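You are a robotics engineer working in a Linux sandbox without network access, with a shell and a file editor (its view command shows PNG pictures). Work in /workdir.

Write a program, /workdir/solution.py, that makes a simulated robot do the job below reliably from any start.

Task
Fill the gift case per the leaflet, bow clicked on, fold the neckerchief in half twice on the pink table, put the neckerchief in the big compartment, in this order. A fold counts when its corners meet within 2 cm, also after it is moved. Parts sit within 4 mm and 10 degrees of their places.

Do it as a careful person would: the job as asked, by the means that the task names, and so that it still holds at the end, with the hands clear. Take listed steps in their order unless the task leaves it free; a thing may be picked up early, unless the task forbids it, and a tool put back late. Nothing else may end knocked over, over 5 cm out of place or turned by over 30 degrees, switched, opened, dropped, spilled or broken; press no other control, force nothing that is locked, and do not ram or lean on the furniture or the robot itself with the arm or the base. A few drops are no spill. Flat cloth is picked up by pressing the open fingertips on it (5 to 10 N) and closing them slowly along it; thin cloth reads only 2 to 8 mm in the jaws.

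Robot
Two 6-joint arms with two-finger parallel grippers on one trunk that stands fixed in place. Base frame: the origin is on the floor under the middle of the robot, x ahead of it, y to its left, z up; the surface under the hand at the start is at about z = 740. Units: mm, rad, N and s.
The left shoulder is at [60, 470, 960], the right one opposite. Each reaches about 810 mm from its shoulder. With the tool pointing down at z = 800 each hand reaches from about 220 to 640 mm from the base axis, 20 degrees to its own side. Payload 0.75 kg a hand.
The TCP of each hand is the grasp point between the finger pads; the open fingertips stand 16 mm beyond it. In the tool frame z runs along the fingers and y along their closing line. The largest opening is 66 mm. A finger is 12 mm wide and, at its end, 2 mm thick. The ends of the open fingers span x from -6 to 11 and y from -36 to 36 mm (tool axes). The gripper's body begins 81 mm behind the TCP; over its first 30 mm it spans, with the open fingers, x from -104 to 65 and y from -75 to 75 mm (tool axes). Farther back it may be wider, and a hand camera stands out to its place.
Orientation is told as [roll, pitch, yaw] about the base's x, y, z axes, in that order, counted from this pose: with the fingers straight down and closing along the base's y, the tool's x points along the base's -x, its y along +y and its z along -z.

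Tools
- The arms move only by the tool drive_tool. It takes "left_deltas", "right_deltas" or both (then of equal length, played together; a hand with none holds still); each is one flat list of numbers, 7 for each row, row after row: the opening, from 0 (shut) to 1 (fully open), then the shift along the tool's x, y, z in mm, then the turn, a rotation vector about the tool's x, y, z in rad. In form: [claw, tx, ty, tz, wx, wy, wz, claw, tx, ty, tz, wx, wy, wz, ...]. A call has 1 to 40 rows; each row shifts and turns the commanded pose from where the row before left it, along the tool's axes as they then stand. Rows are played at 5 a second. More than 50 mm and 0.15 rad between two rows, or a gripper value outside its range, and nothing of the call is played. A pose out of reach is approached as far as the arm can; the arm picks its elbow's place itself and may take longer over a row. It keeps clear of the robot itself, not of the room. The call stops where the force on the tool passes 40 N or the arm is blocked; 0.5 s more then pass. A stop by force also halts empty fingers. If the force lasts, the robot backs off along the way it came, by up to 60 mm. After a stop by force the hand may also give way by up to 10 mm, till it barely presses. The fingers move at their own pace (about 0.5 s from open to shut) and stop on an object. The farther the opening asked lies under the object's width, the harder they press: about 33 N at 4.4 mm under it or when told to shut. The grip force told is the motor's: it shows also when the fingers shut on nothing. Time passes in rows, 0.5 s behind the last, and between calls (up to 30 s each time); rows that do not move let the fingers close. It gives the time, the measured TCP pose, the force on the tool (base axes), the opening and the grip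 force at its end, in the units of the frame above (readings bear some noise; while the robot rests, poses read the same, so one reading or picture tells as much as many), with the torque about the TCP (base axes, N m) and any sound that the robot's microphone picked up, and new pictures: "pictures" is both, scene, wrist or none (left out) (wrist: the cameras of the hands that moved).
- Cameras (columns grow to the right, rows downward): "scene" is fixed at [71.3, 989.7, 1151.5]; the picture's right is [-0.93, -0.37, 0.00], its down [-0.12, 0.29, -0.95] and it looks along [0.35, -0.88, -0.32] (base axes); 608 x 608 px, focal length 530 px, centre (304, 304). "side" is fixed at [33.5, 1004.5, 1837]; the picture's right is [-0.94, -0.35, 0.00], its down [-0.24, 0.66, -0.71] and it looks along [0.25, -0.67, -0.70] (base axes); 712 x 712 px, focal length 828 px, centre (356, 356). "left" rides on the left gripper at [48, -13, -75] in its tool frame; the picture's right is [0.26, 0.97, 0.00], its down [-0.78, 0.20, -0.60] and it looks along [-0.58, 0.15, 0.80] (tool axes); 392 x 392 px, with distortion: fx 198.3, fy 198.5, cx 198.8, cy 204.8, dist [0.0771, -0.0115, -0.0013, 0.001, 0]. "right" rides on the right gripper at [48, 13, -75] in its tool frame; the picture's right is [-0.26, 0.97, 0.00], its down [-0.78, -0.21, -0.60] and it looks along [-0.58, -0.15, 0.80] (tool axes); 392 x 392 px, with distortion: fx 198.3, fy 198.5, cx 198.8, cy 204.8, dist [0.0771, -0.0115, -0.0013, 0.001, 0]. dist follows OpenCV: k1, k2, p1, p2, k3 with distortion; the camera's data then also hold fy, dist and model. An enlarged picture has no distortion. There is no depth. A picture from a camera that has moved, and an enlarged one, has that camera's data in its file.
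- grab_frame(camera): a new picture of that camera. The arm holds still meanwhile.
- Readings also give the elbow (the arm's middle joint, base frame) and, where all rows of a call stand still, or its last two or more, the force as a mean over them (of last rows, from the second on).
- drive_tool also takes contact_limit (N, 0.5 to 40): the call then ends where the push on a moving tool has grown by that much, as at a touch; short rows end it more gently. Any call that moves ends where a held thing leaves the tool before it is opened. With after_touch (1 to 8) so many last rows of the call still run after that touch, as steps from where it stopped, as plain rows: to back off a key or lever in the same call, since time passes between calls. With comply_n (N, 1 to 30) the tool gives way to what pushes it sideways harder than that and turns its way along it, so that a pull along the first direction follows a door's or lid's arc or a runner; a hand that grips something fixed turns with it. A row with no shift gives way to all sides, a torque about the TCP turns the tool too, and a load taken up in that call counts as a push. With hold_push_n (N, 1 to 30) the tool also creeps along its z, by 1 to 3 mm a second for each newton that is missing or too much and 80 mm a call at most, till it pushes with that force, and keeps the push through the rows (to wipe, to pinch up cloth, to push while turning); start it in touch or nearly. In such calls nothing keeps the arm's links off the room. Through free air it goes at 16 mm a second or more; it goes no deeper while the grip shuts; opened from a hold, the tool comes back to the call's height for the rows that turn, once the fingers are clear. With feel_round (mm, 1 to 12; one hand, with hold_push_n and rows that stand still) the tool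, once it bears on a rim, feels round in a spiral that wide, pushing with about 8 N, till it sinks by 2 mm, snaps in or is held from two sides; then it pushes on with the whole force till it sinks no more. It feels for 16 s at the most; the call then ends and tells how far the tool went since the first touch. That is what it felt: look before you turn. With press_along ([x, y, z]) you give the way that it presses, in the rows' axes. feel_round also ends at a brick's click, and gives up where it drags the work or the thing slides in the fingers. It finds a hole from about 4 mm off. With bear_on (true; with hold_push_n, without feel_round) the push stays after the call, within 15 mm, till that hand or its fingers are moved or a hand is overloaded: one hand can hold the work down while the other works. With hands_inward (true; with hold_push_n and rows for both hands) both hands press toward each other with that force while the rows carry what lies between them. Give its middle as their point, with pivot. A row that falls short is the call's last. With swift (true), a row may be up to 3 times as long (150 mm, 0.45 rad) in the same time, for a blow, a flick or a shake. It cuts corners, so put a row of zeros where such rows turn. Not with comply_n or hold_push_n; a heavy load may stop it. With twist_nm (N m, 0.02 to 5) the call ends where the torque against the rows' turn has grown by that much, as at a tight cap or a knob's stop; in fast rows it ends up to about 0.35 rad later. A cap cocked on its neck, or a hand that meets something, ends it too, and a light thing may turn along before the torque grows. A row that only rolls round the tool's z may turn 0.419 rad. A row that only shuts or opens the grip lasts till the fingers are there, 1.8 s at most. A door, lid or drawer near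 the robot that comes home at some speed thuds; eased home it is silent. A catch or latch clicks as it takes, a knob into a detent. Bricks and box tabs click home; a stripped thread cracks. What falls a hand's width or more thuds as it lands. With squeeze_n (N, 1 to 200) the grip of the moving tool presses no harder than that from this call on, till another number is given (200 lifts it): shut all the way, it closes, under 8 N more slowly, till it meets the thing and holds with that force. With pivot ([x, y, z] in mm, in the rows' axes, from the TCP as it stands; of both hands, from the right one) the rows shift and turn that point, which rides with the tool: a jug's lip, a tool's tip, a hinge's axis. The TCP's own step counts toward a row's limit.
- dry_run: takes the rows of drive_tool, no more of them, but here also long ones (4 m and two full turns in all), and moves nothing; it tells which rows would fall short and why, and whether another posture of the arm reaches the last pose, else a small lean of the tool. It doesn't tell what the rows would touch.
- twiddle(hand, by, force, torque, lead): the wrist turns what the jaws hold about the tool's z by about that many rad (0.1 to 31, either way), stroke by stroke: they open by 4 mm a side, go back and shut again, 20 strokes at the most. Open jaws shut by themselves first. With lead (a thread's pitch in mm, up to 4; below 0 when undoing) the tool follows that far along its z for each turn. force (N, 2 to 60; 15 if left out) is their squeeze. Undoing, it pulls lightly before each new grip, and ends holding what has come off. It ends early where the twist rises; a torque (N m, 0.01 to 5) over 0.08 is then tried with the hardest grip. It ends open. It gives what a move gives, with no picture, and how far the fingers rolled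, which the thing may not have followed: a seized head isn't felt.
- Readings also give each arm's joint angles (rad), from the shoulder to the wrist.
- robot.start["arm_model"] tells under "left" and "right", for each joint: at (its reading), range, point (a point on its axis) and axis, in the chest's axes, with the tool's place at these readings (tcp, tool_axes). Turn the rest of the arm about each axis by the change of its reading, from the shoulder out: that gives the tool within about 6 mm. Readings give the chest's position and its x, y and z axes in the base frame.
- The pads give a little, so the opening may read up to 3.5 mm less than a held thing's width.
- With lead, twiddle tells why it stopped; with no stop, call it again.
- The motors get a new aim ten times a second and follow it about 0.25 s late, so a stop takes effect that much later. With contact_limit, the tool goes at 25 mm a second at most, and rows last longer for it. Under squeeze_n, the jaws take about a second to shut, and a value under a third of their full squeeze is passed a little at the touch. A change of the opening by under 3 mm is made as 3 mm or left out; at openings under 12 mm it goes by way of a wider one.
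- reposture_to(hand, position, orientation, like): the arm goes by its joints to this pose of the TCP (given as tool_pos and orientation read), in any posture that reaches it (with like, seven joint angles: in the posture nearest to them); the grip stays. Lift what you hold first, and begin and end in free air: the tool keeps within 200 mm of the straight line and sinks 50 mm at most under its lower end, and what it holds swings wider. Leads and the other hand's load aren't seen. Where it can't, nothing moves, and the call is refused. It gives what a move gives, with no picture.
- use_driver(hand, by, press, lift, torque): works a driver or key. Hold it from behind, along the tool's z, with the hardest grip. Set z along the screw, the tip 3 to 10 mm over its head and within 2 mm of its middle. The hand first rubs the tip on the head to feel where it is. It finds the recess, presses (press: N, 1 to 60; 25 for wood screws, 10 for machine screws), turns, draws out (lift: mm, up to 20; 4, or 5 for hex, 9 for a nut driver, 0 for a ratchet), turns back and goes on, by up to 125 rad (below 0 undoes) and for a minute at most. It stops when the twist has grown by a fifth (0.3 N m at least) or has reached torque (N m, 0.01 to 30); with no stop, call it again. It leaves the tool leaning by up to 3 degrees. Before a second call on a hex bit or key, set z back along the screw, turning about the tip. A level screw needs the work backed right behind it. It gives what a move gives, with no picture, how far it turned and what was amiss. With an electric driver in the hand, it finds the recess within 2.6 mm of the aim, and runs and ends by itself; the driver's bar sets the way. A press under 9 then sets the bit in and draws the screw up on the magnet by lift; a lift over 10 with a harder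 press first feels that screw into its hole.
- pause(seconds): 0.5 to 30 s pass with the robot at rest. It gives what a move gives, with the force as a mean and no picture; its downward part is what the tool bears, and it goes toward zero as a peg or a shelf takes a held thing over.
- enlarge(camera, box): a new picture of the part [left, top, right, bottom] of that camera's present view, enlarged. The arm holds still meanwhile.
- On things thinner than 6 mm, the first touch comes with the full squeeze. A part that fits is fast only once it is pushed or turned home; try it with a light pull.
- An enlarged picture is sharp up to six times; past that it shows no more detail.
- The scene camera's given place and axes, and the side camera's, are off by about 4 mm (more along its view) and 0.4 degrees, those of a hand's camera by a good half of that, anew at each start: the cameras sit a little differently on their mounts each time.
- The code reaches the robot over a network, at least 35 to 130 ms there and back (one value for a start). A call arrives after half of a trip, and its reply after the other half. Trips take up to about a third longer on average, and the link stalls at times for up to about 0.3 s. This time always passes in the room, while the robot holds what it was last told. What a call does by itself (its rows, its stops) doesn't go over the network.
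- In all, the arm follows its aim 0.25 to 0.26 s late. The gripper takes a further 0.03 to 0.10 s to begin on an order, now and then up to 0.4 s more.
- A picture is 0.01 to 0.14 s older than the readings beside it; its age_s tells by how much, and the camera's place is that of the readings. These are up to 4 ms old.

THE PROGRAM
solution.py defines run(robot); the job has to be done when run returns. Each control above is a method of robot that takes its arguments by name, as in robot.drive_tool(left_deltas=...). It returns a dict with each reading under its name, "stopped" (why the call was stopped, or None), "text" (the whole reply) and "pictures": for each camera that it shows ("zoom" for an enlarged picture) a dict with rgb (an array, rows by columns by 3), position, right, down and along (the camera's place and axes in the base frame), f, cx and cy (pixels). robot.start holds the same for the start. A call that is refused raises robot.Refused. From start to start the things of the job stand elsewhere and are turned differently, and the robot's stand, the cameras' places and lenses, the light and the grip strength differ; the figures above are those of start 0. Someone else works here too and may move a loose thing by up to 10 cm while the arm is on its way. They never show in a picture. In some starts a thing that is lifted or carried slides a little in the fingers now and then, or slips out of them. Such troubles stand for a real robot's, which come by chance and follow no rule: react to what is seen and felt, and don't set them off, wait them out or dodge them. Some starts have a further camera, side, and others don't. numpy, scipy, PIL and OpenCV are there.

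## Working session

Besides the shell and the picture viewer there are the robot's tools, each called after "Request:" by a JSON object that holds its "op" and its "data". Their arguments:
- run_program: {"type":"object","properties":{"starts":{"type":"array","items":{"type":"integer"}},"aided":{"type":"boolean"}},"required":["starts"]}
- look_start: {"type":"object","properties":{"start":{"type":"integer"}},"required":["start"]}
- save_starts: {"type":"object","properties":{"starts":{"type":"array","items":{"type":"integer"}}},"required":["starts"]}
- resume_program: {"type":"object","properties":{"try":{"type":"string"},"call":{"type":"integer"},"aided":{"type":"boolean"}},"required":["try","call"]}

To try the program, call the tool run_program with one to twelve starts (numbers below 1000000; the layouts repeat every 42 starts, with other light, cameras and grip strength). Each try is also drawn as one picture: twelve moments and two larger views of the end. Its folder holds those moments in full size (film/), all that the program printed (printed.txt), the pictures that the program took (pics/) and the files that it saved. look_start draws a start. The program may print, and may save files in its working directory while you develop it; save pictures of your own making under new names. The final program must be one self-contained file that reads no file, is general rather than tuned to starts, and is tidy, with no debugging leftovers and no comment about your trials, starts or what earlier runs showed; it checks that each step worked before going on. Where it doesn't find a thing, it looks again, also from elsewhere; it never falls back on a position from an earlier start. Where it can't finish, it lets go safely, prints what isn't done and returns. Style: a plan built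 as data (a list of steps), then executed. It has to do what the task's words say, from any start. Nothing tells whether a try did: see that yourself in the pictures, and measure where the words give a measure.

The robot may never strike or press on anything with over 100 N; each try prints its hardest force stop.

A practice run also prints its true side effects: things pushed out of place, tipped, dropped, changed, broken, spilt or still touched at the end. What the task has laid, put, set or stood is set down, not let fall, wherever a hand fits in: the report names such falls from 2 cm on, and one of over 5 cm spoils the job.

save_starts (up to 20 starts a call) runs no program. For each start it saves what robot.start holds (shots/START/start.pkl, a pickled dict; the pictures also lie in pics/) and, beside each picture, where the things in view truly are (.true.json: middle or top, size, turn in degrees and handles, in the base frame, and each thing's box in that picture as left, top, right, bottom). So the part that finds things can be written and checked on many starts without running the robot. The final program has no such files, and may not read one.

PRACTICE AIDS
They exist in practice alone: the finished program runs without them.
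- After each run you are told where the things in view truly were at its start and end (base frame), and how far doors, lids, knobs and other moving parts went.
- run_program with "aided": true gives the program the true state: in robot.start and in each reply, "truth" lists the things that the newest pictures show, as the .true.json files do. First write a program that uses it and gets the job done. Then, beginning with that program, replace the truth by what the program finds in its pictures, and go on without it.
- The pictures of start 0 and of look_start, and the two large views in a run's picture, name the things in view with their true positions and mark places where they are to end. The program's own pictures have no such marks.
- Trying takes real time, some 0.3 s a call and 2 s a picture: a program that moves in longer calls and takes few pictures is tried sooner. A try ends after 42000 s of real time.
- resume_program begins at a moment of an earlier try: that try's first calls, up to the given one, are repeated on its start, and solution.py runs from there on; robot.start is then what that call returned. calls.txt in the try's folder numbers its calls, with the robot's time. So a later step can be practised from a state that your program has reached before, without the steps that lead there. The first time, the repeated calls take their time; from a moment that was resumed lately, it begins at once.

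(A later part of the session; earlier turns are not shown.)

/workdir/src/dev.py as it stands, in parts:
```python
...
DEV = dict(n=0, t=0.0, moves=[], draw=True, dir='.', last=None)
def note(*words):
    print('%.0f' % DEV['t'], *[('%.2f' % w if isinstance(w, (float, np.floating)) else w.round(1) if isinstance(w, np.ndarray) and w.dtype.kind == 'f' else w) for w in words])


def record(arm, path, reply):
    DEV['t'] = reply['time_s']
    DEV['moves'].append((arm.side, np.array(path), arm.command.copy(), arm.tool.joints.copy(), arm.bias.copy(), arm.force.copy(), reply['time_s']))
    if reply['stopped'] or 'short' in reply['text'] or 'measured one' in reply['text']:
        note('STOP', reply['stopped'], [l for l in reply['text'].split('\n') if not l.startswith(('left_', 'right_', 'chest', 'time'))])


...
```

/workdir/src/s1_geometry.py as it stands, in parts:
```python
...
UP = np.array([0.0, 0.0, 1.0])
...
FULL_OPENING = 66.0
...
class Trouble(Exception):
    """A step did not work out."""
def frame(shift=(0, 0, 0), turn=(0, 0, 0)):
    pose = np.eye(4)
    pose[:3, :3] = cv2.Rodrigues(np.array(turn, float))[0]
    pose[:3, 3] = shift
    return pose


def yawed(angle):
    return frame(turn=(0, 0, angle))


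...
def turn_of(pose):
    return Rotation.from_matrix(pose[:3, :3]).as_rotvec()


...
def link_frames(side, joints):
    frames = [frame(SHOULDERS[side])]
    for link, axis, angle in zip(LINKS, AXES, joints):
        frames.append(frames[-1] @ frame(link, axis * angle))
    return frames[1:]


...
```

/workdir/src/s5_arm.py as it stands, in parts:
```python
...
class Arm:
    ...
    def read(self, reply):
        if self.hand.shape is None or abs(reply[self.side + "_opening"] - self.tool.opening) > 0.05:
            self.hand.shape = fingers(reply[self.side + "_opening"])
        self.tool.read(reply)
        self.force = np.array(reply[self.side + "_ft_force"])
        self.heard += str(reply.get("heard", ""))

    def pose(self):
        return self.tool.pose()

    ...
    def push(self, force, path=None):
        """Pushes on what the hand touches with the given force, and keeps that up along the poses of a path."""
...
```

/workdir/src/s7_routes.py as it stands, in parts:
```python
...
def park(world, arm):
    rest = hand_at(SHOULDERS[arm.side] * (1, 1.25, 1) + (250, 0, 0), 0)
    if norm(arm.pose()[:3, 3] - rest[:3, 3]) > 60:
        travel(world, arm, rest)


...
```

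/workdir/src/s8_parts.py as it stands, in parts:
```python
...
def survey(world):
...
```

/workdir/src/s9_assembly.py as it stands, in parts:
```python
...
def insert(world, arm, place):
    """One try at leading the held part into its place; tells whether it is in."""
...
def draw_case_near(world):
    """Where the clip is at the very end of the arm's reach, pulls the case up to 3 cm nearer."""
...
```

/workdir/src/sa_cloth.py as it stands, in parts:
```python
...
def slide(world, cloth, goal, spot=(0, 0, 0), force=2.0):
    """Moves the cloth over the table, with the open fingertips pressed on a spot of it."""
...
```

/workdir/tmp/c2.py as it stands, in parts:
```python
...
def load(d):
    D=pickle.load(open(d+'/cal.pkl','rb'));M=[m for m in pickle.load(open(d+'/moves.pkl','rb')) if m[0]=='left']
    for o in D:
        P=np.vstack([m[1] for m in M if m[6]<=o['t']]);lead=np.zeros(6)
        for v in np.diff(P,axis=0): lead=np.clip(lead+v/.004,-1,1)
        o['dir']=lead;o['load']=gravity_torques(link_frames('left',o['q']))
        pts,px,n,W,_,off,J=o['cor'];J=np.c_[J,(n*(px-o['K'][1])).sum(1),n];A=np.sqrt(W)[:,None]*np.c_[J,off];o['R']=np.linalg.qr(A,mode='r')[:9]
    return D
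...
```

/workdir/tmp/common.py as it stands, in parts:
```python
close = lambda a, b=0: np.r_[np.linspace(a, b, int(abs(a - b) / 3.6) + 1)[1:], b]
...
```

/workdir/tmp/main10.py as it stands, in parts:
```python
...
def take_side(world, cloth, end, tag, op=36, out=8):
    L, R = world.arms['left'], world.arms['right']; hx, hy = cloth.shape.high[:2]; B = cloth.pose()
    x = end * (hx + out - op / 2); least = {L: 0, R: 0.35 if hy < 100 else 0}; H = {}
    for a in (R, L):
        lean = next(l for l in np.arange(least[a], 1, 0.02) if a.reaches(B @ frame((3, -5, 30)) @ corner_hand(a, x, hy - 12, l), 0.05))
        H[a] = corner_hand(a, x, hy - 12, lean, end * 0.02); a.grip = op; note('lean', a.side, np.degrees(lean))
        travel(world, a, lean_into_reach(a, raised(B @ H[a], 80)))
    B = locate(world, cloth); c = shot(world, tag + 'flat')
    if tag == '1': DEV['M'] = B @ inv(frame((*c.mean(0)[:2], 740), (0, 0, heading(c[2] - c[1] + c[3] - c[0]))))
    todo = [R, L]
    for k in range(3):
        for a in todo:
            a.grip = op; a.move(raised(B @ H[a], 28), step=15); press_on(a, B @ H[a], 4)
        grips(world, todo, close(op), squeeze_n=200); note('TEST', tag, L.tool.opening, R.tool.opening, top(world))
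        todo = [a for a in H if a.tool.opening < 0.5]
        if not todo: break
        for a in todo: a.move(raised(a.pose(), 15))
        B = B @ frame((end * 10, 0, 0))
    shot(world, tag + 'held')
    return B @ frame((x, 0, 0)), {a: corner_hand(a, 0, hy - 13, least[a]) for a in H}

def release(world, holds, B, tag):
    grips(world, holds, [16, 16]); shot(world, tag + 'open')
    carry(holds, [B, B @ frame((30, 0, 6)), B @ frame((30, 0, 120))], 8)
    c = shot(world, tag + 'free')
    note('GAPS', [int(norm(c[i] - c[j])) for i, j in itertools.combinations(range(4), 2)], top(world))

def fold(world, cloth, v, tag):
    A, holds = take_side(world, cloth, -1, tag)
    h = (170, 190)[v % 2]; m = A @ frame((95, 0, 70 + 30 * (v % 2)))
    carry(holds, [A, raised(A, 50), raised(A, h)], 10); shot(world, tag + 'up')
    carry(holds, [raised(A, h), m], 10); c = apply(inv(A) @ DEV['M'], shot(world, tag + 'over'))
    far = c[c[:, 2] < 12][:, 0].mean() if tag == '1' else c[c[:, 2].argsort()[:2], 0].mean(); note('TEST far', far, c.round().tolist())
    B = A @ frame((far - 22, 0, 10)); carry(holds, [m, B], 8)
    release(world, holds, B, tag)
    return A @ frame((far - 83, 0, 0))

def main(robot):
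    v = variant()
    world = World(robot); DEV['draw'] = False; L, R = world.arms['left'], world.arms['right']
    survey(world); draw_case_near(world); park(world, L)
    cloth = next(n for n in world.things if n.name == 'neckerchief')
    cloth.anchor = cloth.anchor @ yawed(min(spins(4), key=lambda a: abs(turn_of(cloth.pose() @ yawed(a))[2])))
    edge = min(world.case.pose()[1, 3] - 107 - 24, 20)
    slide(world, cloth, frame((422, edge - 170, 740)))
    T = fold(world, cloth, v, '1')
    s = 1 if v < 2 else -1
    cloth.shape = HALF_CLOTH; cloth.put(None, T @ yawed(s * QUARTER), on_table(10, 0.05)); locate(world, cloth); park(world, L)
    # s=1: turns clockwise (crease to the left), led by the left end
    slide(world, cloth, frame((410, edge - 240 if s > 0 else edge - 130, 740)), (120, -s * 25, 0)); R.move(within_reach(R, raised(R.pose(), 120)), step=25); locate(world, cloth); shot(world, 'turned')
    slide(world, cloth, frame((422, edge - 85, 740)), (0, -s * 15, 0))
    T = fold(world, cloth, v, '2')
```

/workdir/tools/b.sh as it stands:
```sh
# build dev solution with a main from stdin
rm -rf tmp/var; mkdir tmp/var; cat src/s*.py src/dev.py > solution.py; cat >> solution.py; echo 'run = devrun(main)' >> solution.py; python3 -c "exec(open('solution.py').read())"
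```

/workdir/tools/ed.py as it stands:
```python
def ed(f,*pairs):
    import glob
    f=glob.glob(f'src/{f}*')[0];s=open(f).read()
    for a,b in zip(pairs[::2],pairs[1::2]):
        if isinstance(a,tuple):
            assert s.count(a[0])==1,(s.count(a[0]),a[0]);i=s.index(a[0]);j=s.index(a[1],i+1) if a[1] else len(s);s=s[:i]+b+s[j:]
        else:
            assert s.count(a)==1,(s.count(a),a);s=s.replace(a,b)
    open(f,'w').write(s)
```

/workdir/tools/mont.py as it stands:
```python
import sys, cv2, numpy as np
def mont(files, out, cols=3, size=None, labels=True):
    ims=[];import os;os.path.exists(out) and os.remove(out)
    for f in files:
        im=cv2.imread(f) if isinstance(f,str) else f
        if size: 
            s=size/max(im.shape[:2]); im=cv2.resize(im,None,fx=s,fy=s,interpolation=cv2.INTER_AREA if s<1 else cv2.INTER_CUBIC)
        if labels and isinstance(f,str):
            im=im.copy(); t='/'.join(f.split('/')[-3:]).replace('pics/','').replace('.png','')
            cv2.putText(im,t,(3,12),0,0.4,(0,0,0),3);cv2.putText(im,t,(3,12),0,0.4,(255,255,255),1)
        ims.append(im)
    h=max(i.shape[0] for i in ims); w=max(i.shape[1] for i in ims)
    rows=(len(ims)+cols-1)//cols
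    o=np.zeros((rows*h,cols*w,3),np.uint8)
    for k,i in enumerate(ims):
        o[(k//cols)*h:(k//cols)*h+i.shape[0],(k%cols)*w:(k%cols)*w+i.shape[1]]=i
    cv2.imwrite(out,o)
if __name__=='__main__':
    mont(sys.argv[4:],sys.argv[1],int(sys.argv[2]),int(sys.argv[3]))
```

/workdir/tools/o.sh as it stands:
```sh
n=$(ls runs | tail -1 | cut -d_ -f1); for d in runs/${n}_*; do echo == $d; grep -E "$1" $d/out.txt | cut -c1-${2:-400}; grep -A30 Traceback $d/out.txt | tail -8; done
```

Request:
{"op": "run_program", "data": {"starts": [1,3,7,15], "aided": true}}

```text
start 1: the program ran to its end; ended at 145 s after 73 calls; force stops 0; side effects: wg scarf is still touched; picture: runs/036_start1/film.png
truly, at the start (base frame, mm): long divider middle [415.0, 202.0, 765.0], turned 0.0 degrees; short divider middle [285.0, 333.0, 765.0], turned -90.0 degrees; short divider middle [285.0, 297.0, 765.0], turned -90.0 degrees; short divider middle [285.0, 261.0, 765.0], turned -90.0 degrees; greeting card middle [285.0, 369.0, 767.0], turned 0.0 degrees; soap box middle [642.0, 387.0, 779.0], turned -51.0 degrees; rose water bottle middle [327.0, 462.0, 785.0], turned -22.0 degrees; amber oil bottle middle [364.0, 338.0, 785.0], turned 147.0 degrees; incense box middle [543.0, 365.0, 779.0], turned -153.0 degrees; red bow middle [650.0, 154.0, 752.0], turned 178.0 degrees; neckerchief middle [415.0, -256.0, 740.0], its own corners [[257.0, -75.0, 740.0], [234.0, -414.0, 740.0], [573.0, -437.0, 740.0], [596.0, -98.0, 740.0]], 100% lying open; pink table top [580.0, -70.0, 740.0], turned -90.0 degrees; big compartment top [447.0, 45.0, 746.0], turned -90.0 degrees; gift case middle [415.0, 45.0, 765.0], turned -90.0 degrees
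truly, at the end (base frame, mm): long divider middle [415.0, 202.0, 765.0], turned 0.0 degrees; short divider middle [285.0, 333.0, 765.0], turned -90.0 degrees; short divider middle [285.0, 297.0, 765.0], turned -90.0 degrees; short divider middle [285.0, 261.0, 765.0], turned -90.0 degrees; greeting card middle [285.0, 369.0, 767.0], turned 0.0 degrees; soap box middle [642.0, 387.0, 779.0], turned -51.0 degrees; rose water bottle middle [327.0, 462.0, 785.0], turned -22.0 degrees; amber oil bottle middle [364.0, 338.0, 785.0], turned 147.0 degrees; incense box middle [543.0, 365.0, 779.0], turned -153.0 degrees; red bow middle [650.0, 154.0, 752.0], turned 178.0 degrees; neckerchief middle [409.0, -230.0, 740.0], its own corners [[271.0, -64.0, 740.0], [238.0, -397.0, 740.0], [578.0, -401.0, 740.0], [579.0, -61.0, 740.0]], 100% lying open; pink table top [580.0, -70.0, 740.0], turned -90.0 degrees; big compartment top [427.0, 66.0, 746.0], turned -90.0 degrees; gift case middle [395.0, 66.0, 765.0], turned -90.0 degrees

start 3: the program ran to its end; ended at 294 s after 154 calls; force stops 1, the hardest at 47 N; side effects: none; picture: runs/036_start3/film.png
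truly, at the start (base frame, mm): long divider middle [468.0, 384.0, 759.0], turned -105.0 degrees; short divider middle [285.0, 333.0, 765.0], turned -90.0 degrees; short divider middle [285.0, 297.0, 765.0], turned -90.0 degrees; short divider middle [285.0, 261.0, 765.0], turned -90.0 degrees; greeting card middle [285.0, 369.0, 767.0], turned 0.0 degrees; soap box middle [658.0, 245.0, 779.0], turned 167.0 degrees; rose water bottle middle [659.0, 353.0, 785.0], turned -116.0 degrees; amber oil bottle middle [554.0, 239.0, 785.0], turned -101.0 degrees; incense box middle [275.0, 497.0, 779.0], turned 113.0 degrees; red bow middle [359.0, 325.0, 752.0], turned -66.0 degrees; neckerchief middle [482.0, -276.0, 740.0], its own corners [[321.0, -97.0, 740.0], [303.0, -437.0, 740.0], [643.0, -455.0, 740.0], [661.0, -115.0, 740.0]], 100% lying open; pink table top [580.0, -70.0, 740.0], turned -90.0 degrees; big compartment top [447.0, 45.0, 746.0], turned -90.0 degrees; gift case middle [415.0, 45.0, 765.0], turned -90.0 degrees
truly, at the end (base frame, mm): long divider middle [468.0, 384.0, 759.0], turned -105.0 degrees; short divider middle [285.0, 333.0, 765.0], turned -90.0 degrees; short divider middle [285.0, 297.0, 765.0], turned -90.0 degrees; short divider middle [285.0, 261.0, 765.0], turned -90.0 degrees; greeting card middle [285.0, 369.0, 767.0], turned 0.0 degrees; soap box middle [658.0, 245.0, 779.0], turned 167.0 degrees; rose water bottle middle [659.0, 353.0, 785.0], turned -116.0 degrees; amber oil bottle middle [554.0, 239.0, 785.0], turned -101.0 degrees; incense box middle [275.0, 497.0, 779.0], turned 113.0 degrees; red bow middle [359.0, 325.0, 752.0], turned -66.0 degrees; neckerchief middle [481.0, -259.0, 746.0], its own corners [[558.0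, -235.0, 770.0], [367.0, -79.0, 745.0], [299.0, -377.0, 740.0], [629.0, -437.0, 757.0]], 72% lying open; pink table top [580.0, -70.0, 740.0], turned -90.0 degrees; big compartment top [429.0, 65.0, 746.0], turned -90.0 degrees; gift case middle [397.0, 65.0, 765.0], turned -90.0 degrees

start 7: the program ran to its end; ended at 156 s after 78 calls; force stops 0; side effects: wg scarf is still touched; picture: runs/036_start7/film.png
truly, at the start (base frame, mm): long divider middle [415.0, 202.0, 765.0], turned 0.0 degrees; short divider middle [285.0, 333.0, 765.0], turned -90.0 degrees; short divider middle [285.0, 297.0, 765.0], turned -90.0 degrees; short divider middle [285.0, 261.0, 765.0], turned -90.0 degrees; greeting card middle [285.0, 369.0, 767.0], turned 0.0 degrees; soap box middle [471.0, 279.0, 779.0], turned 174.0 degrees; rose water bottle middle [379.0, 380.0, 785.0], turned -135.0 degrees; amber oil bottle middle [669.0, 220.0, 785.0], turned -114.0 degrees; incense box middle [470.0, 474.0, 779.0], turned -65.0 degrees; red bow middle [510.0, 358.0, 752.0], turned -21.0 degrees; neckerchief middle [431.0, -298.0, 740.0], its own corners [[276.0, -114.0, 740.0], [247.0, -453.0, 740.0], [586.0, -482.0, 740.0], [615.0, -143.0, 740.0]], 100% lying open; pink table top [580.0, -70.0, 740.0], turned -90.0 degrees; big compartment top [447.0, 45.0, 746.0], turned -90.0 degrees; gift case middle [415.0, 45.0, 765.0], turned -90.0 degrees
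truly, at the end (base frame, mm): long divider middle [415.0, 202.0, 765.0], turned 0.0 degrees; short divider middle [285.0, 333.0, 765.0], turned -90.0 degrees; short divider middle [285.0, 297.0, 765.0], turned -90.0 degrees; short divider middle [285.0, 261.0, 765.0], turned -90.0 degrees; greeting card middle [285.0, 369.0, 767.0], turned 0.0 degrees; soap box middle [471.0, 279.0, 779.0], turned 174.0 degrees; rose water bottle middle [379.0, 380.0, 785.0], turned -135.0 degrees; amber oil bottle middle [669.0, 220.0, 785.0], turned -114.0 degrees; incense box middle [470.0, 474.0, 779.0], turned -65.0 degrees; red bow middle [510.0, 358.0, 752.0], turned -21.0 degrees; neckerchief middle [408.0, -231.0, 740.0], its own corners [[268.0, -67.0, 742.0], [238.0, -399.0, 740.0], [578.0, -400.0, 740.0], [576.0, -60.0, 740.0]], 100% lying open; pink table top [580.0, -70.0, 740.0], turned -90.0 degrees; big compartment top [427.0, 64.0, 746.0], turned -90.0 degrees; gift case middle [396.0, 64.0, 765.0], turned -90.0 degrees

start 15: the program ran to its end; ended at 154 s after 72 calls; force stops 0; side effects: wg scarf is still touched; picture: runs/036_start15/film.png
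truly, at the start (base frame, mm): long divider middle [415.0, 202.0, 765.0], turned 0.0 degrees; short divider middle [285.0, 333.0, 765.0], turned -90.0 degrees; short divider middle [285.0, 297.0, 765.0], turned -90.0 degrees; short divider middle [285.0, 261.0, 765.0], turned -90.0 degrees; greeting card middle [285.0, 369.0, 767.0], turned 0.0 degrees; soap box middle [363.0, 285.0, 779.0], turned -167.0 degrees; rose water bottle middle [553.0, 192.0, 785.0], turned -76.0 degrees; amber oil bottle middle [384.0, 429.0, 785.0], turned -11.0 degrees; incense box middle [482.0, 398.0, 779.0], turned 25.0 degrees; red bow middle [695.0, 371.0, 752.0], turned -23.0 degrees; neckerchief middle [421.0, -315.0, 740.0], its own corners [[247.0, -149.0, 740.0], [255.0, -489.0, 740.0], [595.0, -481.0, 740.0], [587.0, -141.0, 740.0]], 100% lying open; pink table top [580.0, -70.0, 740.0], turned -90.0 degrees; big compartment top [447.0, 45.0, 746.0], turned -90.0 degrees; gift case middle [415.0, 45.0, 765.0], turned -90.0 degrees
truly, at the end (base frame, mm): long divider middle [415.0, 202.0, 765.0], turned 0.0 degrees; short divider middle [285.0, 333.0, 765.0], turned -90.0 degrees; short divider middle [285.0, 297.0, 765.0], turned -90.0 degrees; short divider middle [285.0, 261.0, 765.0], turned -90.0 degrees; greeting card middle [285.0, 369.0, 767.0], turned 0.0 degrees; soap box middle [363.0, 285.0, 779.0], turned -167.0 degrees; rose water bottle middle [553.0, 192.0, 785.0], turned -76.0 degrees; amber oil bottle middle [384.0, 429.0, 785.0], turned -11.0 degrees; incense box middle [482.0, 398.0, 779.0], turned 25.0 degrees; red bow middle [695.0, 371.0, 752.0], turned -23.0 degrees; neckerchief middle [399.0, -240.0, 741.0], its own corners [[262.0, -72.0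, 744.0], [253.0, -400.0, 761.0], [563.0, -413.0, 740.0], [571.0, -73.0, 740.0]], 96% lying open; pink table top [580.0, -70.0, 740.0], turned -90.0 degrees; big compartment top [427.0, 66.0, 746.0], turned -90.0 degrees; gift case middle [395.0, 66.0, 765.0], turned -90.0 degrees
```

```bash
cd /workdir; sh tools/o.sh 'VARI|TEST|STOP|GAPS|track' 130
```

```text
== runs/036_start1
0 VARIANT 3
121 track True [-0.1 -5.3] -2.76
136 TEST 1 1.60 0.00 10
145 STOP None ["right hand out of reach, approached as far as the arm can: row 3 (row 3: the arm would meet the robot's body; shor
  File "solution.py", line 770, in follow
    drive({self: path}, {self: grips}, **options)
    ~~~~~^^^^^^^^^^^^^^^^^^^^^^^^^^^^^^^^^^^^^^^^
  File "solution.py", line 832, in drive
    raise Trouble("the arm was stopped")
<run_path>.Trouble: the arm was stopped

real 229.79192209243774 cpu 36.255774835
== runs/036_start15
0 VARIANT 0
126 track True [ 2.3 -4.8] -1.37
144 TEST 1 1.60 1.60 13
154 STOP stopped in row 4 (left hand): the held thing left the tool; the commanded pose is now the measured one ["left joints allo
154 STOP stopped in row 4 (left hand): the held thing left the tool; the commanded pose is now the measured one ["left joints allo
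  File "solution.py", line 1564, in carry
    drive(paths, {})
    ~~~~~^^^^^^^^^^^
  File "solution.py", line 832, in drive
    raise Trouble("the arm was stopped")
<run_path>.Trouble: the arm was stopped

real 270.82541608810425 cpu 38.807169427
== runs/036_start3
0 VARIANT 1
129 track True [ 1.1 -2.7] -0.91
145 TEST 1 3.40 3.90 12
158 TEST far 43.63 [[99.0, 162.0, 116.0], [-103.0, -46.0, -16.0], [190.0, -109.0, 0.0], [248.0, 196.0, 34.0]]
173 GAPS [252, 306, 213, 305, 432, 310] 50
173 track False [0. 0.] -0.00
211 track False [0. 0.] 0.00
243 track False [0. 0.] 0.00
261 TEST 2 0.00 0.50 42
274 TEST 2 0.00 0.50 42
288 TEST 2 0.00 0.50 42
294 STOP None ["right hand out of reach, approached as far as the arm can: row 2 (row 2: the arm would meet the robot's body; shor
294 STOP None ["right hand out of reach, approached as far as the arm can: row 2 (row 2: the arm would meet the robot's body; shor
  File "solution.py", line 1564, in carry
    drive(paths, {})
    ~~~~~^^^^^^^^^^^
  File "solution.py", line 832, in drive
    raise Trouble("the arm was stopped")
<run_path>.Trouble: the arm was stopped

real 468.4399576187134 cpu 44.780028186
== runs/036_start7
0 VARIANT 2
121 track True [ 3.  -4.7] -2.77
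136 TEST 1 1.40 0.00 7
150 TEST 1 1.40 0.00 7
156 STOP None ["right hand out of reach, approached as far as the arm can: row 2 (row 2: the arm would meet the robot's body; shor
  File "solution.py", line 770, in follow
    drive({self: path}, {self: grips}, **options)
    ~~~~~^^^^^^^^^^^^^^^^^^^^^^^^^^^^^^^^^^^^^^^^
  File "solution.py", line 832, in drive
    raise Trouble("the arm was stopped")
<run_path>.Trouble: the arm was stopped

real 273.34499764442444 cpu 36.237358318
```

```bash
cd /workdir; sh tools/o.sh 'touch|lean|SEE 1(flat|held|up)' 120 | awk '$1<150 || /==/' ; python3 - <<'E'
import pickle,numpy as np,glob
for d in sorted(glob.glob('runs/036*')):
    L=pickle.load(open(d+'/log.pkl','rb'))
    for i,(n,k,r) in enumerate(L):
        if r.get('stopped') or 'out of reach' in r.get('text',''):
            print(d,i,r['time_s'],[l[-110:] for l in r['text'].split('\n') if 'reach' in l or 'stopped in' in l],r['right_tool_pos'],r['right_orientation'],r['left_tool_pos'])
E
python3 tools/mont.py tmp/m.png 3 500 runs/036_start{1,15,3}/c02*.jpg
```

```text
== runs/036_start1
107 touch right [1.1 1.6 1.5] [-2.5 -2.7  3.8] [-1.1 -1.3  6.9]
110 lean right 0.00
115 lean left 0.00
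121 SEE 1flat [[260, -62, 0], [245, -401, 0], [584, -417, 0], [600, -77, 0]] 1.00 0.00 [35.9, 35.9] {}
130 touch right [-0.5  0.3  4.1] [14.1 -8.7  1.3] [ 1.7  0.4 -2.6]
136 touch left [ 1.2 -1.2  1.6] [ 8.4  9.4 -4.6] [-0.5 -1.4  9.3]

== runs/036_start15
109 touch right [2.5 1.2 1.5] [ 1.  -7.6  1. ] [-1.2 -0.5  5.3]
115 lean right 0.00
120 lean left 0.00
126 SEE 1flat [[252, -65, 0], [244, -405, 0], [584, -413, 0], [592, -73, 0]] 1.00 0.00 [35.8, 35.8] {}
135 touch right [1.1 0.4 1.8] [-1.8 -0.1 -1.5] [-1.3  0.8 13.6]
144 touch left [ 0.1 -0.   1.4] [1.4 7.8 0.8] [ 0.3 -3.8  3.9]
144 SEE 1held [[264, -67, 1], [256, -400, 5], [564, -412, 0], [572, -72, 0]] 0.95 13.00 [1.6, 1.6] {}

== runs/036_start3
113 touch right [0.6 1.6 1. ] [-3.  -8.   2.3] [-1.6 -0.5  2.9]
118 lean right 0.00
123 lean left 0.00
129 SEE 1flat [[258, -65, 0], [253, -405, 0], [593, -410, 0], [598, -70, 0]] 1.00 0.00 [35.9, 35.9] {}
137 touch right [-0.3  0.6  1.6] [0.  4.2 4.1] [-3.9 -1.4 19.5]
145 touch left [1.  0.1 1.2] [ 0.9  2.1 -4.7] [-0.7  4.3  5.7]
145 SEE 1held [[273, -67, 4], [263, -401, 0], [572, -413, 0], [581, -73, 0]] 0.96 12.00 [3.4, 3.9] {}

== runs/036_start7
105 touch right [1.9 0.9 1.6] [ 0.4 -6.7 -4.7] [-2.  -1.4 10.4]
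110 lean right 0.00
115 lean left 0.00
121 SEE 1flat [[257, -63, 0], [243, -403, 0], [583, -417, 0], [597, -77, 0]] 1.00 0.00 [35.7, 36.0] {}
129 touch right [1.4 0.  5.7] [ 7.3 -3.5 -1.5] [ 2.1  1.3 -3.5]
136 touch left [ 1.4 -1.   1.8] [7.6 7.4 0.2] [ 1.  -1.3  6.3]

runs/036_start1 73 145.4 ["roached as far as the arm can: row 3 (row 3: the arm would meet the robot's body; short by 3.0 mm and 0.0 rad)"] [239.8, -396.1, 764.7] [0.005, -0.005, -1.581] [270.3, -75.3, 755.3]
runs/036_start15 72 154.0 ['stopped in row 4 (left hand): the held thing left the tool; the commanded pose is now the measured one'] [254.0, -399.5, 772.6] [-0.025, -0.012, -1.546] [261.4, -72.8, 776.8]
runs/036_start3 66 148.2 ['stopped in row 9 (right hand): the held thing left the tool; the commanded pose is now the measured one'] [265.9, -396.2, 757.9] [0.051, 0.035, -1.623] [271.3, -75.5, 759.6]
runs/036_start3 129 264.0 ['ol passed its limit at 47 N (the readings are from after the stop); the commanded pose is now the measured one'] [257.6, -237.1, 757.3] [0.018, 0.363, -1.576] [254.3, -79.2, 758.8]
runs/036_start3 154 294.1 ["roached as far as the arm can: row 2 (row 2: the arm would meet the robot's body; short by 9.0 mm and 0.0 rad)"] [252.2, -233.8, 760.7] [0.005, 0.37, -1.56] [242.8, -81.9, 790.4]
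runs/036_start7 78 155.9 ["ached as far as the arm can: row 2 (row 2: the arm would meet the robot's body; short by 5.0 mm and 0.017 rad)"] [236.2, -403.5, 797.3] [-0.003, -0.011, -1.607] [272.8, -62.7, 755.4][ WARN:0@0.025] global loadsave.cpp:275 findDecoder imread_('runs/036_start1/c02*.jpg'): can't open/read file: check file path/integrity
Traceback (most recent call last):
  File "/workdir/tools/mont.py", line 19, in <module>
    mont(sys.argv[4:],sys.argv[1],int(sys.argv[2]),int(sys.argv[3]))
    ~~~~^^^^^^^^^^^^^^^^^^^^^^^^^^^^^^^^^^^^^^^^^^^^^^^^^^^^^^^^^^^^
  File "/workdir/tools/mont.py", line 7, in mont
    s=size/max(im.shape[:2]); im=cv2.resize(im,None,fx=s,fy=s,interpolation=cv2.INTER_AREA if s<1 else cv2.INTER_CUBIC)
               ^^^^^^^^
AttributeError: 'NoneType' object has no attribute 'shape'
```

View /workdir/tmp/m.png

```text
The path /workdir/tmp/m.png does not exist. Please provide a valid path.
```

```bash
cd /workdir; python3 - <<'E'
import pickle,numpy as np,glob
np.set_printoptions(precision=4,suppress=True,linewidth=200)
exec(open('src/s1_geometry.py').read())
for d in ('runs/036_start7','runs/036_start1'):
    for side,path,cmd,j,bias,F,t in pickle.load(open(d+'/moves.pkl','rb')):
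        if side=='right' and 121<t<131: print(t,len(path),(link_frames(side,j)[-1]-link_frames(side,path[-1])[-1])[:3,3].round(1),((j-path[-1])*1e3).round(),((cmd-j)*1e3).round(),(bias*1e3).round(),F[2])
print(j)
E
python3 tools/mont.py tmp/m.png 4 400 runs/036_start{15,3}/c02*.jpg $(ls runs/036_start15/pics/*right.png | tail -1) $(ls runs/036_start7/pics/*right.png | tail -1)
```

```text
123.7 4 [ 0.9  0.7 -0.9] [ 0.  5. -1.  4. -8. -3.] [ 4. -6. -0. -2.  6.  7.] [ 2. -1. -2.  0.  1.  1.] 1.3
125.1 3 [ 0.7  1.4 -0.3] [ 3.  3. -3.  6. -2. -4.] [ 0. -5.  2. -9. -0.  8.] [ 2. -1. -2.  0.  1.  1.] 2.1
126.1 1 [ 1.5  0.1 -0.1] [ -5.   2.  -4.  10.  -1. -13.] [  3.  -6.   5. -17.   0.  20.] [-0. -3.  0. -4.  2.  5.] 0.7
127.7 4 [ 1.6 -0.2  7.7] [ -6. -36.  -3.  12.  37. -19.] [ 10.  31.   6. -24. -37.  32.] [ 2. -4.  2. -9.  3. 11.] 0.7
129.3 4 [-1.2 -0.6  4.9] [ -0. -23.  -1.  -1.  32.  -1.] [  4.  18.   4. -10. -32.  14.] [ 2. -4.  2. -9.  3. 11.] -3.5
123.8 4 [2.6 1.4 0.4] [  2.   4. -10.  -1.   4.  -0.] [ 0. -3.  7.  1. -9.  4.] [ 1.  2. -3.  3. -2.  1.] 1.4
125.1 3 [ 3.1  2.  -0.1] [ 2.  4. -7.  2. -6.  3.] [-4. -3.  4. -2.  1.  1.] [ 1.  2. -3.  3. -2.  1.] 1.8
126.0 1 [ 2.1  0.5 -0.2] [-1.  4. -7. -2.  2. -3.] [-2. -6. 10.  1.  0. -1.] [-1. -1.  2.  1.  3. -1.] 0.7
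127.0 1 [1.8 0.1 0.9] [-2. -1. -7. -4.  8.  5.] [  1.  -3.  13.   8. -10.  -2.] [-1. -3.  5.  3.  2.  0.] 2.1
128.6 4 [1.  0.  5.9] [ -2. -27.  -5.   5.  35.  -2.] [  4.  23.  15.   0. -41.  -2.] [ 0. -2.  9.  4. -3. -2.] 1.7
130.1 4 [-1.8 -0.4  3.1] [  3. -15.  -1.  -3.  26.   1.] [ -1.  11.  10.   4. -31.  -3.] [ 0. -2.  9.  4. -3. -2.] -2.6
[ 0.3967  0.1355  2.686  -0.021   0.3175  1.9977]
```

View /workdir/tmp/m.png

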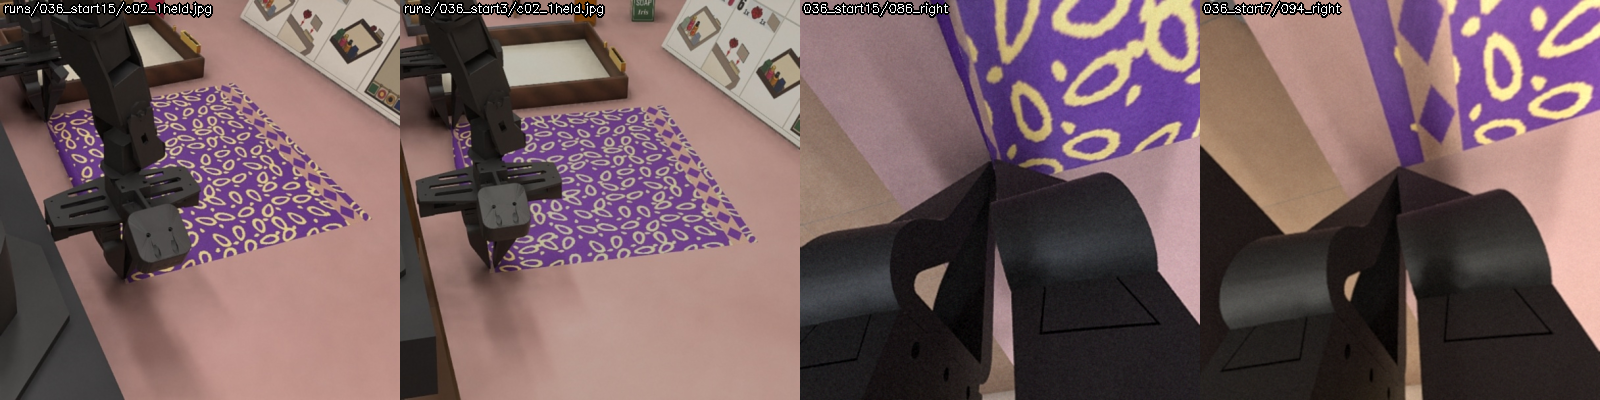

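```bash
cd /workdir; python3 - <<'E'
import pickle,numpy as np,glob
for d in ('runs/036_start15','runs/036_start3'):
    L=pickle.load(open(d+'/log.pkl','rb'))
    for i,(n,k,r) in enumerate(L):
        if n=='drive_tool' and 143<r['time_s']<156:
            print(d[-2:],i,r['time_s'],[r[s+k] for s in('left','right') for k in ('_opening','_finger_force','_tool_pos','_ft_force')])
print(L[66][2]['text'][-600:])
E
```

```text
15 67 143.5 [35.8, 0.0, [259.5, -73.6, 759.4], [0.3, -3.8, 3.9], 35.8, 0.1, [254.9, -399.1, 756.1], [-0.1, 0.1, 12.3]]
15 68 151.4 [1.6, 19.0, [262.4, -72.4, 759.8], [-0.4, 2.7, 9.0], 1.6, 14.4, [256.4, -399.1, 756.5], [0.6, 0.6, 13.5]]
15 72 154.0 [0.0, 8.1, [261.4, -72.8, 776.8], [-0.6, 1.1, -0.3], 1.6, 14.7, [254.0, -399.5, 772.6], [-0.2, -1.0, 1.9]]
t3 64 143.5 [35.6, 0.1, [267.8, -76.1, 759.2], [-0.2, 3.4, 3.2], 35.9, 0.3, [262.7, -396.9, 756.9], [-4.1, -2.0, 17.3]]
t3 65 145.1 [35.6, 0.1, [267.8, -76.3, 759.2], [-0.7, 4.3, 5.7], 35.9, 0.1, [262.7, -396.9, 756.9], [-4.1, -0.9, 18.0]]
t3 66 148.2 [3.4, 0.3, [271.3, -75.5, 759.6], [0.3, 1.3, 2.4], 3.9, 0.0, [265.9, -396.2, 757.9], [1.3, -0.6, 6.0]]
t3 70 153.9 [1.3, 30.8, [271.6, -77.4, 960.6], [-2.6, 6.1, -2.4], 0.0, 23.9, [259.9, -392.2, 945.2], [0.2, 0.1, -2.2]]
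23]
right_ft_force: [1.3, -0.6, 6.0]
right_mean force: [-0.08, -0.49, 9.86]
right_torque: [-0.04, 0.1, 0.04]
right_opening: 3.9
right_finger_force: 0.0
right_joint angles: [0.33, 0.192, 0.0, 2.642, 0.059, 0.246, 1.895]
right_elbow: [169.0, -432.2, 1243.0]
left joints allow a turn about the tool's z of: [5.76, -0.175]
right joints allow a turn about the tool's z of: [0.698, -4.538]
chest position: [-0.1, 0.2, 960.2]
chest axes: [[1.0, 0.0, 0.0001], [0.0, 1.0, -0.0001], [-0.0001, 0.0001, 1.0]]
stopped in row 9 (right hand): the held thing left the tool; the commanded pose is now the measured one
```

```bash
cd /workdir; cat >> src/sa_cloth.py <<'E'


def gather(arms, force=4.0):
    """Closes the fingers slowly along the table."""
    for _ in range(4):
        count = int(max(arm.tool.opening for arm in arms) / 3.6) + 1
        grips = {arm: np.r_[np.linspace(arm.tool.opening, 0, count + 1)[1:], 0] for arm in arms}
        rows = {arm: [[opening * (opening > 9) / FULL_OPENING] + [0] * 6 for opening in grips[arm]] for arm in arms}
        try:
            return play(rows, squeeze_n=200)
        except Trouble:  # a fold that gives way between the pads ends the call
            for arm in arms:
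                arm.grip = arm.tool.opening * (arm.tool.opening > 9)
                arm.push(-force * UP)
E
python3 - <<'E'
import sys; sys.path.insert(0,'tools')
from ed import ed
ed('s5', ('    for first in range(0, len(rows[arm]), 40):',''), '''    play(rows, **options)


def play(rows, **options):
    """Sends equally many rows of drive_tool to one or both arms."""
    robot, count = next((arm.robot, len(own)) for arm, own in rows.items())
    for first in range(0, count, 40):
        deltas = {arm.side + "_deltas": np.ravel(own[first:first + 40]).tolist() for arm, own in rows.items()}
        reply = robot.drive_tool(**deltas, **options)
        for arm in rows:
            arm.grip = deltas[arm.side + "_deltas"][-7] * FULL_OPENING
            arm.read(reply)
        record(reply)  # DEV
        if reply["stopped"] or "now the measured one" in reply["text"] or "out of reach" in reply["text"]:
            for arm in rows:
                arm.command, arm.in_step = arm.tool.joints, False
            raise Trouble("the arm was stopped")
''')
ed('dev', ('def record(','def trace'), '''def record(reply):
    DEV['t'] = reply['time_s']
    if reply['stopped'] or 'short' in reply['text'] or 'measured one' in reply['text']:
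        note('STOP', [l[:40] + l[40:].split('as the arm can')[-1][:90] for l in reply['text'].split('\\n') if 'stopped in' in l or 'reach' in l])


''')
E
sed -i 's/tail -8/grep -v "^ *[~^]" | tail -5 | head -3/' tools/o.sh
python3 - <<'E'
s=open('/workdir/tmp/main10.py').read()
s=s.replace("grips(world, todo, close(op), squeeze_n=200);","gather(todo);").replace("take_side(world, cloth, -1, tag)","take_side(world, cloth, -1, tag, (50, 62)[v % 2], 7)")
s=s.replace("slide(world, cloth, frame((422, edge - 170, 740)))","goal = frame((434, edge - 168, 740), (0, 0, 0.04)); slide(world, cloth, goal @ yawed(0.3 * turn_of(inv(cloth.pose()) @ goal)[2]))")
s=s.replace("frame((422, edge - 85, 740))","frame((430, edge - 85, 740))").replace("h = (170, 190)[v % 2]; m = A @ frame((95, 0, 70 + 30 * (v % 2)))","h = 160; m = A @ frame((80, 0, 75))").replace("far - 22","far - (36, 48)[v % 2]").replace("(30, 0, 6)","(50, 0, 0)").replace("(30, 0, 120)","(50, 0, 120)")
s=s.replace("survey(world); draw_case_near(world); park(world, L)","survey(world); draw_case_near(world); park(world, L); DEV['wrist'] = 1")
open('/workdir/tmp/main10.py','w').write(s)
E
cat tmp/common.py tmp/main10.py | sh tools/b.sh
```

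```text
(no output)
```

Request:
{"op": "run_program", "data": {"starts": [1,3,7,15], "aided": true}}

```text
start 1: the program ran to its end; ended at 146 s after 72 calls; force stops 0; side effects: wg scarf is still touched; picture: runs/037_start1/film.png
truly, at the start (base frame, mm): long divider middle [415.0, 202.0, 765.0], turned 0.0 degrees; short divider middle [285.0, 333.0, 765.0], turned -90.0 degrees; short divider middle [285.0, 297.0, 765.0], turned -90.0 degrees; short divider middle [285.0, 261.0, 765.0], turned -90.0 degrees; greeting card middle [285.0, 369.0, 767.0], turned 0.0 degrees; soap box middle [642.0, 387.0, 779.0], turned -51.0 degrees; rose water bottle middle [327.0, 462.0, 785.0], turned -22.0 degrees; amber oil bottle middle [364.0, 338.0, 785.0], turned 147.0 degrees; incense box middle [543.0, 365.0, 779.0], turned -153.0 degrees; red bow middle [650.0, 154.0, 752.0], turned 178.0 degrees; neckerchief middle [415.0, -256.0, 740.0], its own corners [[257.0, -75.0, 740.0], [234.0, -414.0, 740.0], [573.0, -437.0, 740.0], [596.0, -98.0, 740.0]], 100% lying open; pink table top [580.0, -70.0, 740.0], turned -90.0 degrees; big compartment top [447.0, 45.0, 746.0], turned -90.0 degrees; gift case middle [415.0, 45.0, 765.0], turned -90.0 degrees
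truly, at the end (base frame, mm): long divider middle [415.0, 202.0, 765.0], turned 0.0 degrees; short divider middle [285.0, 333.0, 765.0], turned -90.0 degrees; short divider middle [285.0, 297.0, 765.0], turned -90.0 degrees; short divider middle [285.0, 261.0, 765.0], turned -90.0 degrees; greeting card middle [285.0, 369.0, 767.0], turned 0.0 degrees; soap box middle [642.0, 387.0, 779.0], turned -51.0 degrees; rose water bottle middle [327.0, 462.0, 785.0], turned -22.0 degrees; amber oil bottle middle [364.0, 338.0, 785.0], turned 147.0 degrees; incense box middle [543.0, 365.0, 779.0], turned -153.0 degrees; red bow middle [650.0, 154.0, 752.0], turned 178.0 degrees; neckerchief middle [407.0, -240.0, 741.0], its own corners [[276.0, -78.0, 745.0], [278.0, -394.0, 772.0], [574.0, -409.0, 740.0], [572.0, -69.0, 740.0]], 96% lying open; pink table top [580.0, -70.0, 740.0], turned -90.0 degrees; big compartment top [427.0, 66.0, 746.0], turned -90.0 degrees; gift case middle [396.0, 66.0, 765.0], turned -90.0 degrees

start 3: the program ran to its end; ended at 307 s after 159 calls; force stops 0; side effects: none; picture: runs/037_start3/film.png
truly, at the start (base frame, mm): long divider middle [468.0, 384.0, 759.0], turned -105.0 degrees; short divider middle [285.0, 333.0, 765.0], turned -90.0 degrees; short divider middle [285.0, 297.0, 765.0], turned -90.0 degrees; short divider middle [285.0, 261.0, 765.0], turned -90.0 degrees; greeting card middle [285.0, 369.0, 767.0], turned 0.0 degrees; soap box middle [658.0, 245.0, 779.0], turned 167.0 degrees; rose water bottle middle [659.0, 353.0, 785.0], turned -116.0 degrees; amber oil bottle middle [554.0, 239.0, 785.0], turned -101.0 degrees; incense box middle [275.0, 497.0, 779.0], turned 113.0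 degrees; red bow middle [359.0, 325.0, 752.0], turned -66.0 degrees; neckerchief middle [482.0, -276.0, 740.0], its own corners [[321.0, -97.0, 740.0], [303.0, -437.0, 740.0], [643.0, -455.0, 740.0], [661.0, -115.0, 740.0]], 100% lying open; pink table top [580.0, -70.0, 740.0], turned -90.0 degrees; big compartment top [447.0, 45.0, 746.0], turned -90.0 degrees; gift case middle [415.0, 45.0, 765.0], turned -90.0 degrees
truly, at the end (base frame, mm): long divider middle [468.0, 384.0, 759.0], turned -105.0 degrees; short divider middle [285.0, 333.0, 765.0], turned -90.0 degrees; short divider middle [285.0, 297.0, 765.0], turned -90.0 degrees; short divider middle [285.0, 261.0, 765.0], turned -90.0 degrees; greeting card middle [285.0, 369.0, 767.0], turned 0.0 degrees; soap box middle [658.0, 245.0, 779.0], turned 167.0 degrees; rose water bottle middle [659.0, 353.0, 785.0], turned -116.0 degrees; amber oil bottle middle [554.0, 239.0, 785.0], turned -101.0 degrees; incense box middle [275.0, 497.0, 779.0], turned 113.0 degrees; red bow middle [359.0, 325.0, 752.0], turned -66.0 degrees; neckerchief middle [376.0, -156.0, 746.0], its own corners [[460.0, -159.0, 741.0], [443.0, -130.0, 745.0], [457.0, -61.0, 740.0], [413.0, -79.0, 743.0]], 26% lying open; pink table top [580.0, -70.0, 740.0], turned -90.0 degrees; big compartment top [429.0, 64.0, 746.0], turned -90.0 degrees; gift case middle [397.0, 64.0, 765.0], turned -90.0 degrees; gift case leaflet middle [781.0, -74.0, 873.0], turned -79.0 degrees

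start 7: the program ran to its end; ended at 292 s after 156 calls; force stops 0; side effects: none; picture: runs/037_start7/film.png
truly, at the start (base frame, mm): long divider middle [415.0, 202.0, 765.0], turned 0.0 degrees; short divider middle [285.0, 333.0, 765.0], turned -90.0 degrees; short divider middle [285.0, 297.0, 765.0], turned -90.0 degrees; short divider middle [285.0, 261.0, 765.0], turned -90.0 degrees; greeting card middle [285.0, 369.0, 767.0], turned 0.0 degrees; soap box middle [471.0, 279.0, 779.0], turned 174.0 degrees; rose water bottle middle [379.0, 380.0, 785.0], turned -135.0 degrees; amber oil bottle middle [669.0, 220.0, 785.0], turned -114.0 degrees; incense box middle [470.0, 474.0, 779.0], turned -65.0 degrees; red bow middle [510.0, 358.0, 752.0], turned -21.0 degrees; neckerchief middle [431.0, -298.0, 740.0], its own corners [[276.0, -114.0, 740.0], [247.0, -453.0, 740.0], [586.0, -482.0, 740.0], [615.0, -143.0, 740.0]], 100% lying open; pink table top [580.0, -70.0, 740.0], turned -90.0 degrees; big compartment top [447.0, 45.0, 746.0], turned -90.0 degrees; gift case middle [415.0, 45.0, 765.0], turned -90.0 degrees
truly, at the end (base frame, mm): long divider middle [415.0, 202.0, 765.0], turned 0.0 degrees; short divider middle [285.0, 333.0, 765.0], turned -90.0 degrees; short divider middle [285.0, 297.0, 765.0], turned -90.0 degrees; short divider middle [285.0, 261.0, 765.0], turned -90.0 degrees; greeting card middle [285.0, 369.0, 767.0], turned 0.0 degrees; soap box middle [471.0, 279.0, 779.0], turned 174.0 degrees; rose water bottle middle [379.0, 380.0, 785.0], turned -135.0 degrees; amber oil bottle middle [669.0, 220.0, 785.0], turned -114.0 degrees; incense box middle [470.0, 474.0, 779.0], turned -65.0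 degrees; red bow middle [510.0, 358.0, 752.0], turned -21.0 degrees; neckerchief middle [385.0, -143.0, 749.0], its own corners [[464.0, -205.0, 752.0], [402.0, -108.0, 741.0], [389.0, -231.0, 740.0], [471.0, -237.0, 740.0]], 26% lying open; pink table top [580.0, -70.0, 740.0], turned -90.0 degrees; big compartment top [427.0, 66.0, 746.0], turned -90.0 degrees; gift case middle [395.0, 66.0, 765.0], turned -90.0 degrees; gift case leaflet middle [771.0, -46.0, 873.0], turned -81.0 degrees

start 15: the program ran to its end; ended at 281 s after 143 calls; force stops 0; side effects: none; picture: runs/037_start15/film.png
truly, at the start (base frame, mm): long divider middle [415.0, 202.0, 765.0], turned 0.0 degrees; short divider middle [285.0, 333.0, 765.0], turned -90.0 degrees; short divider middle [285.0, 297.0, 765.0], turned -90.0 degrees; short divider middle [285.0, 261.0, 765.0], turned -90.0 degrees; greeting card middle [285.0, 369.0, 767.0], turned 0.0 degrees; soap box middle [363.0, 285.0, 779.0], turned -167.0 degrees; rose water bottle middle [553.0, 192.0, 785.0], turned -76.0 degrees; amber oil bottle middle [384.0, 429.0, 785.0], turned -11.0 degrees; incense box middle [482.0, 398.0, 779.0], turned 25.0 degrees; red bow middle [695.0, 371.0, 752.0], turned -23.0 degrees; neckerchief middle [421.0, -315.0, 740.0], its own corners [[247.0, -149.0, 740.0], [255.0, -489.0, 740.0], [595.0, -481.0, 740.0], [587.0, -141.0, 740.0]], 100% lying open; pink table top [580.0, -70.0, 740.0], turned -90.0 degrees; big compartment top [447.0, 45.0, 746.0], turned -90.0 degrees; gift case middle [415.0, 45.0, 765.0], turned -90.0 degrees
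truly, at the end (base frame, mm): long divider middle [415.0, 202.0, 765.0], turned 0.0 degrees; short divider middle [285.0, 333.0, 765.0], turned -90.0 degrees; short divider middle [285.0, 297.0, 765.0], turned -90.0 degrees; short divider middle [285.0, 261.0, 765.0], turned -90.0 degrees; greeting card middle [285.0, 369.0, 767.0], turned 0.0 degrees; soap box middle [363.0, 285.0, 779.0], turned -167.0 degrees; rose water bottle middle [553.0, 192.0, 785.0], turned -76.0 degrees; amber oil bottle middle [384.0, 429.0, 785.0], turned -11.0 degrees; incense box middle [482.0, 398.0, 779.0], turned 25.0 degrees; red bow middle [695.0, 371.0, 752.0], turned -23.0 degrees; neckerchief middle [397.0, -140.0, 747.0], its own corners [[467.0, -195.0, 741.0], [448.0, -192.0, 742.0], [431.0, -233.0, 754.0], [449.0, -246.0, 740.0]], 25% lying open; pink table top [580.0, -70.0, 740.0], turned -90.0 degrees; big compartment top [427.0, 66.0, 746.0], turned -90.0 degrees; gift case middle [395.0, 66.0, 765.0], turned -90.0 degrees; gift case leaflet middle [812.0, -68.0, 873.0], turned -87.0 degrees
```

```bash
cd /workdir; sh tools/o.sh 'VARI|TEST|STOP|GAPS|track' 130
```

```text
== runs/037_start1
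0 VARIANT 2
120 track True [-3.  -4.4] -3.99
145 TEST 1 2.10 2.60 12
146 STOP ['stopped in row 4 (left hand): the held thing left the tool; the commanded pose is now the measured one']
  File "solution.py", line 839, in play
    raise Trouble("the arm was stopped")
<run_path>.Trouble: the arm was stopped
== runs/037_start15
0 VARIANT 1
120 track True [ 0.9 -4.1] -1.20
146 TEST 1 1.60 1.60 16
155 TEST far 194.17 [[79.0, 167.0, 70.0], [79.0, -153.0, 83.0], [189.0, -174.0, 0.0], [199.0, 166.0, 0.0]]
166 GAPS [320, 340, 50, 39, 324, 340] 19
166 track True [-2.   0.7] -0.86
202 track True [  1.9 -11.8] 7.67
234 track True [ 5.5 -5.1] -0.41
261 TEST 2 1.90 1.90 46
270 TEST far 175.26 [[180.0, -31.0, 1.0], [80.0, -42.0, 84.0], [76.0, -77.0, 73.0], [170.0, -86.0, 0.0]]
281 GAPS [19, 53, 54, 45, 54, 26] 38
== runs/037_start3
0 VARIANT 3
132 track True [ 4.2 -1.7] -2.54
152 STOP ['stopped in row 6 (left hand): the held thing left the tool; the commanded pose is now the measured one']
166 TEST 1 0.00 1.80 19
181 TEST 1 1.30 1.80 34
189 TEST far 189.00 [[76.0, 161.0, 85.0], [79.0, -153.0, 88.0], [183.0, -179.0, 0.0], [195.0, 161.0, 0.0]]
200 GAPS [310, 342, 75, 58, 320, 340] 32
200 track True [6.5 0.3] -1.12
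231 track True [ 3.1 -0.9] -2.15
260 track True [ 1.2 -1.7] -0.47
287 TEST 2 1.80 2.10 59
296 TEST far 164.58 [[155.0, -28.0, 45.0], [156.0, 22.0, 8.0], [173.0, 90.0, 0.0], [75.0, 73.0, 76.0]]
307 GAPS [33, 98, 92, 70, 59, 47] 27
== runs/037_start7
0 VARIANT 0
117 track True [ 1.4 -5.3] -5.65
144 TEST 1 0.00 1.80 16
163 TEST 1 1.80 1.80 16
171 TEST far 184.59 [[78.0, 162.0, 75.0], [76.0, -160.0, 79.0], [190.0, -162.0, 0.0], [179.0, 178.0, 0.0]]
182 GAPS [318, 323, 36, 52, 339, 340] 18
182 track True [5.2 0.8] 1.71
218 track True [ 3.  -6.3] 4.04
249 track True [ 1.1 -5.6] -0.49
273 TEST 2 1.90 1.80 35
281 TEST far 151.07 [[183.0, -43.0, 11.0], [107.0, 44.0, 1.0], [79.0, -81.0, 74.0], [195.0, -73.0, 0.0]]
291 GAPS [115, 80, 34, 123, 146, 82] 34
```

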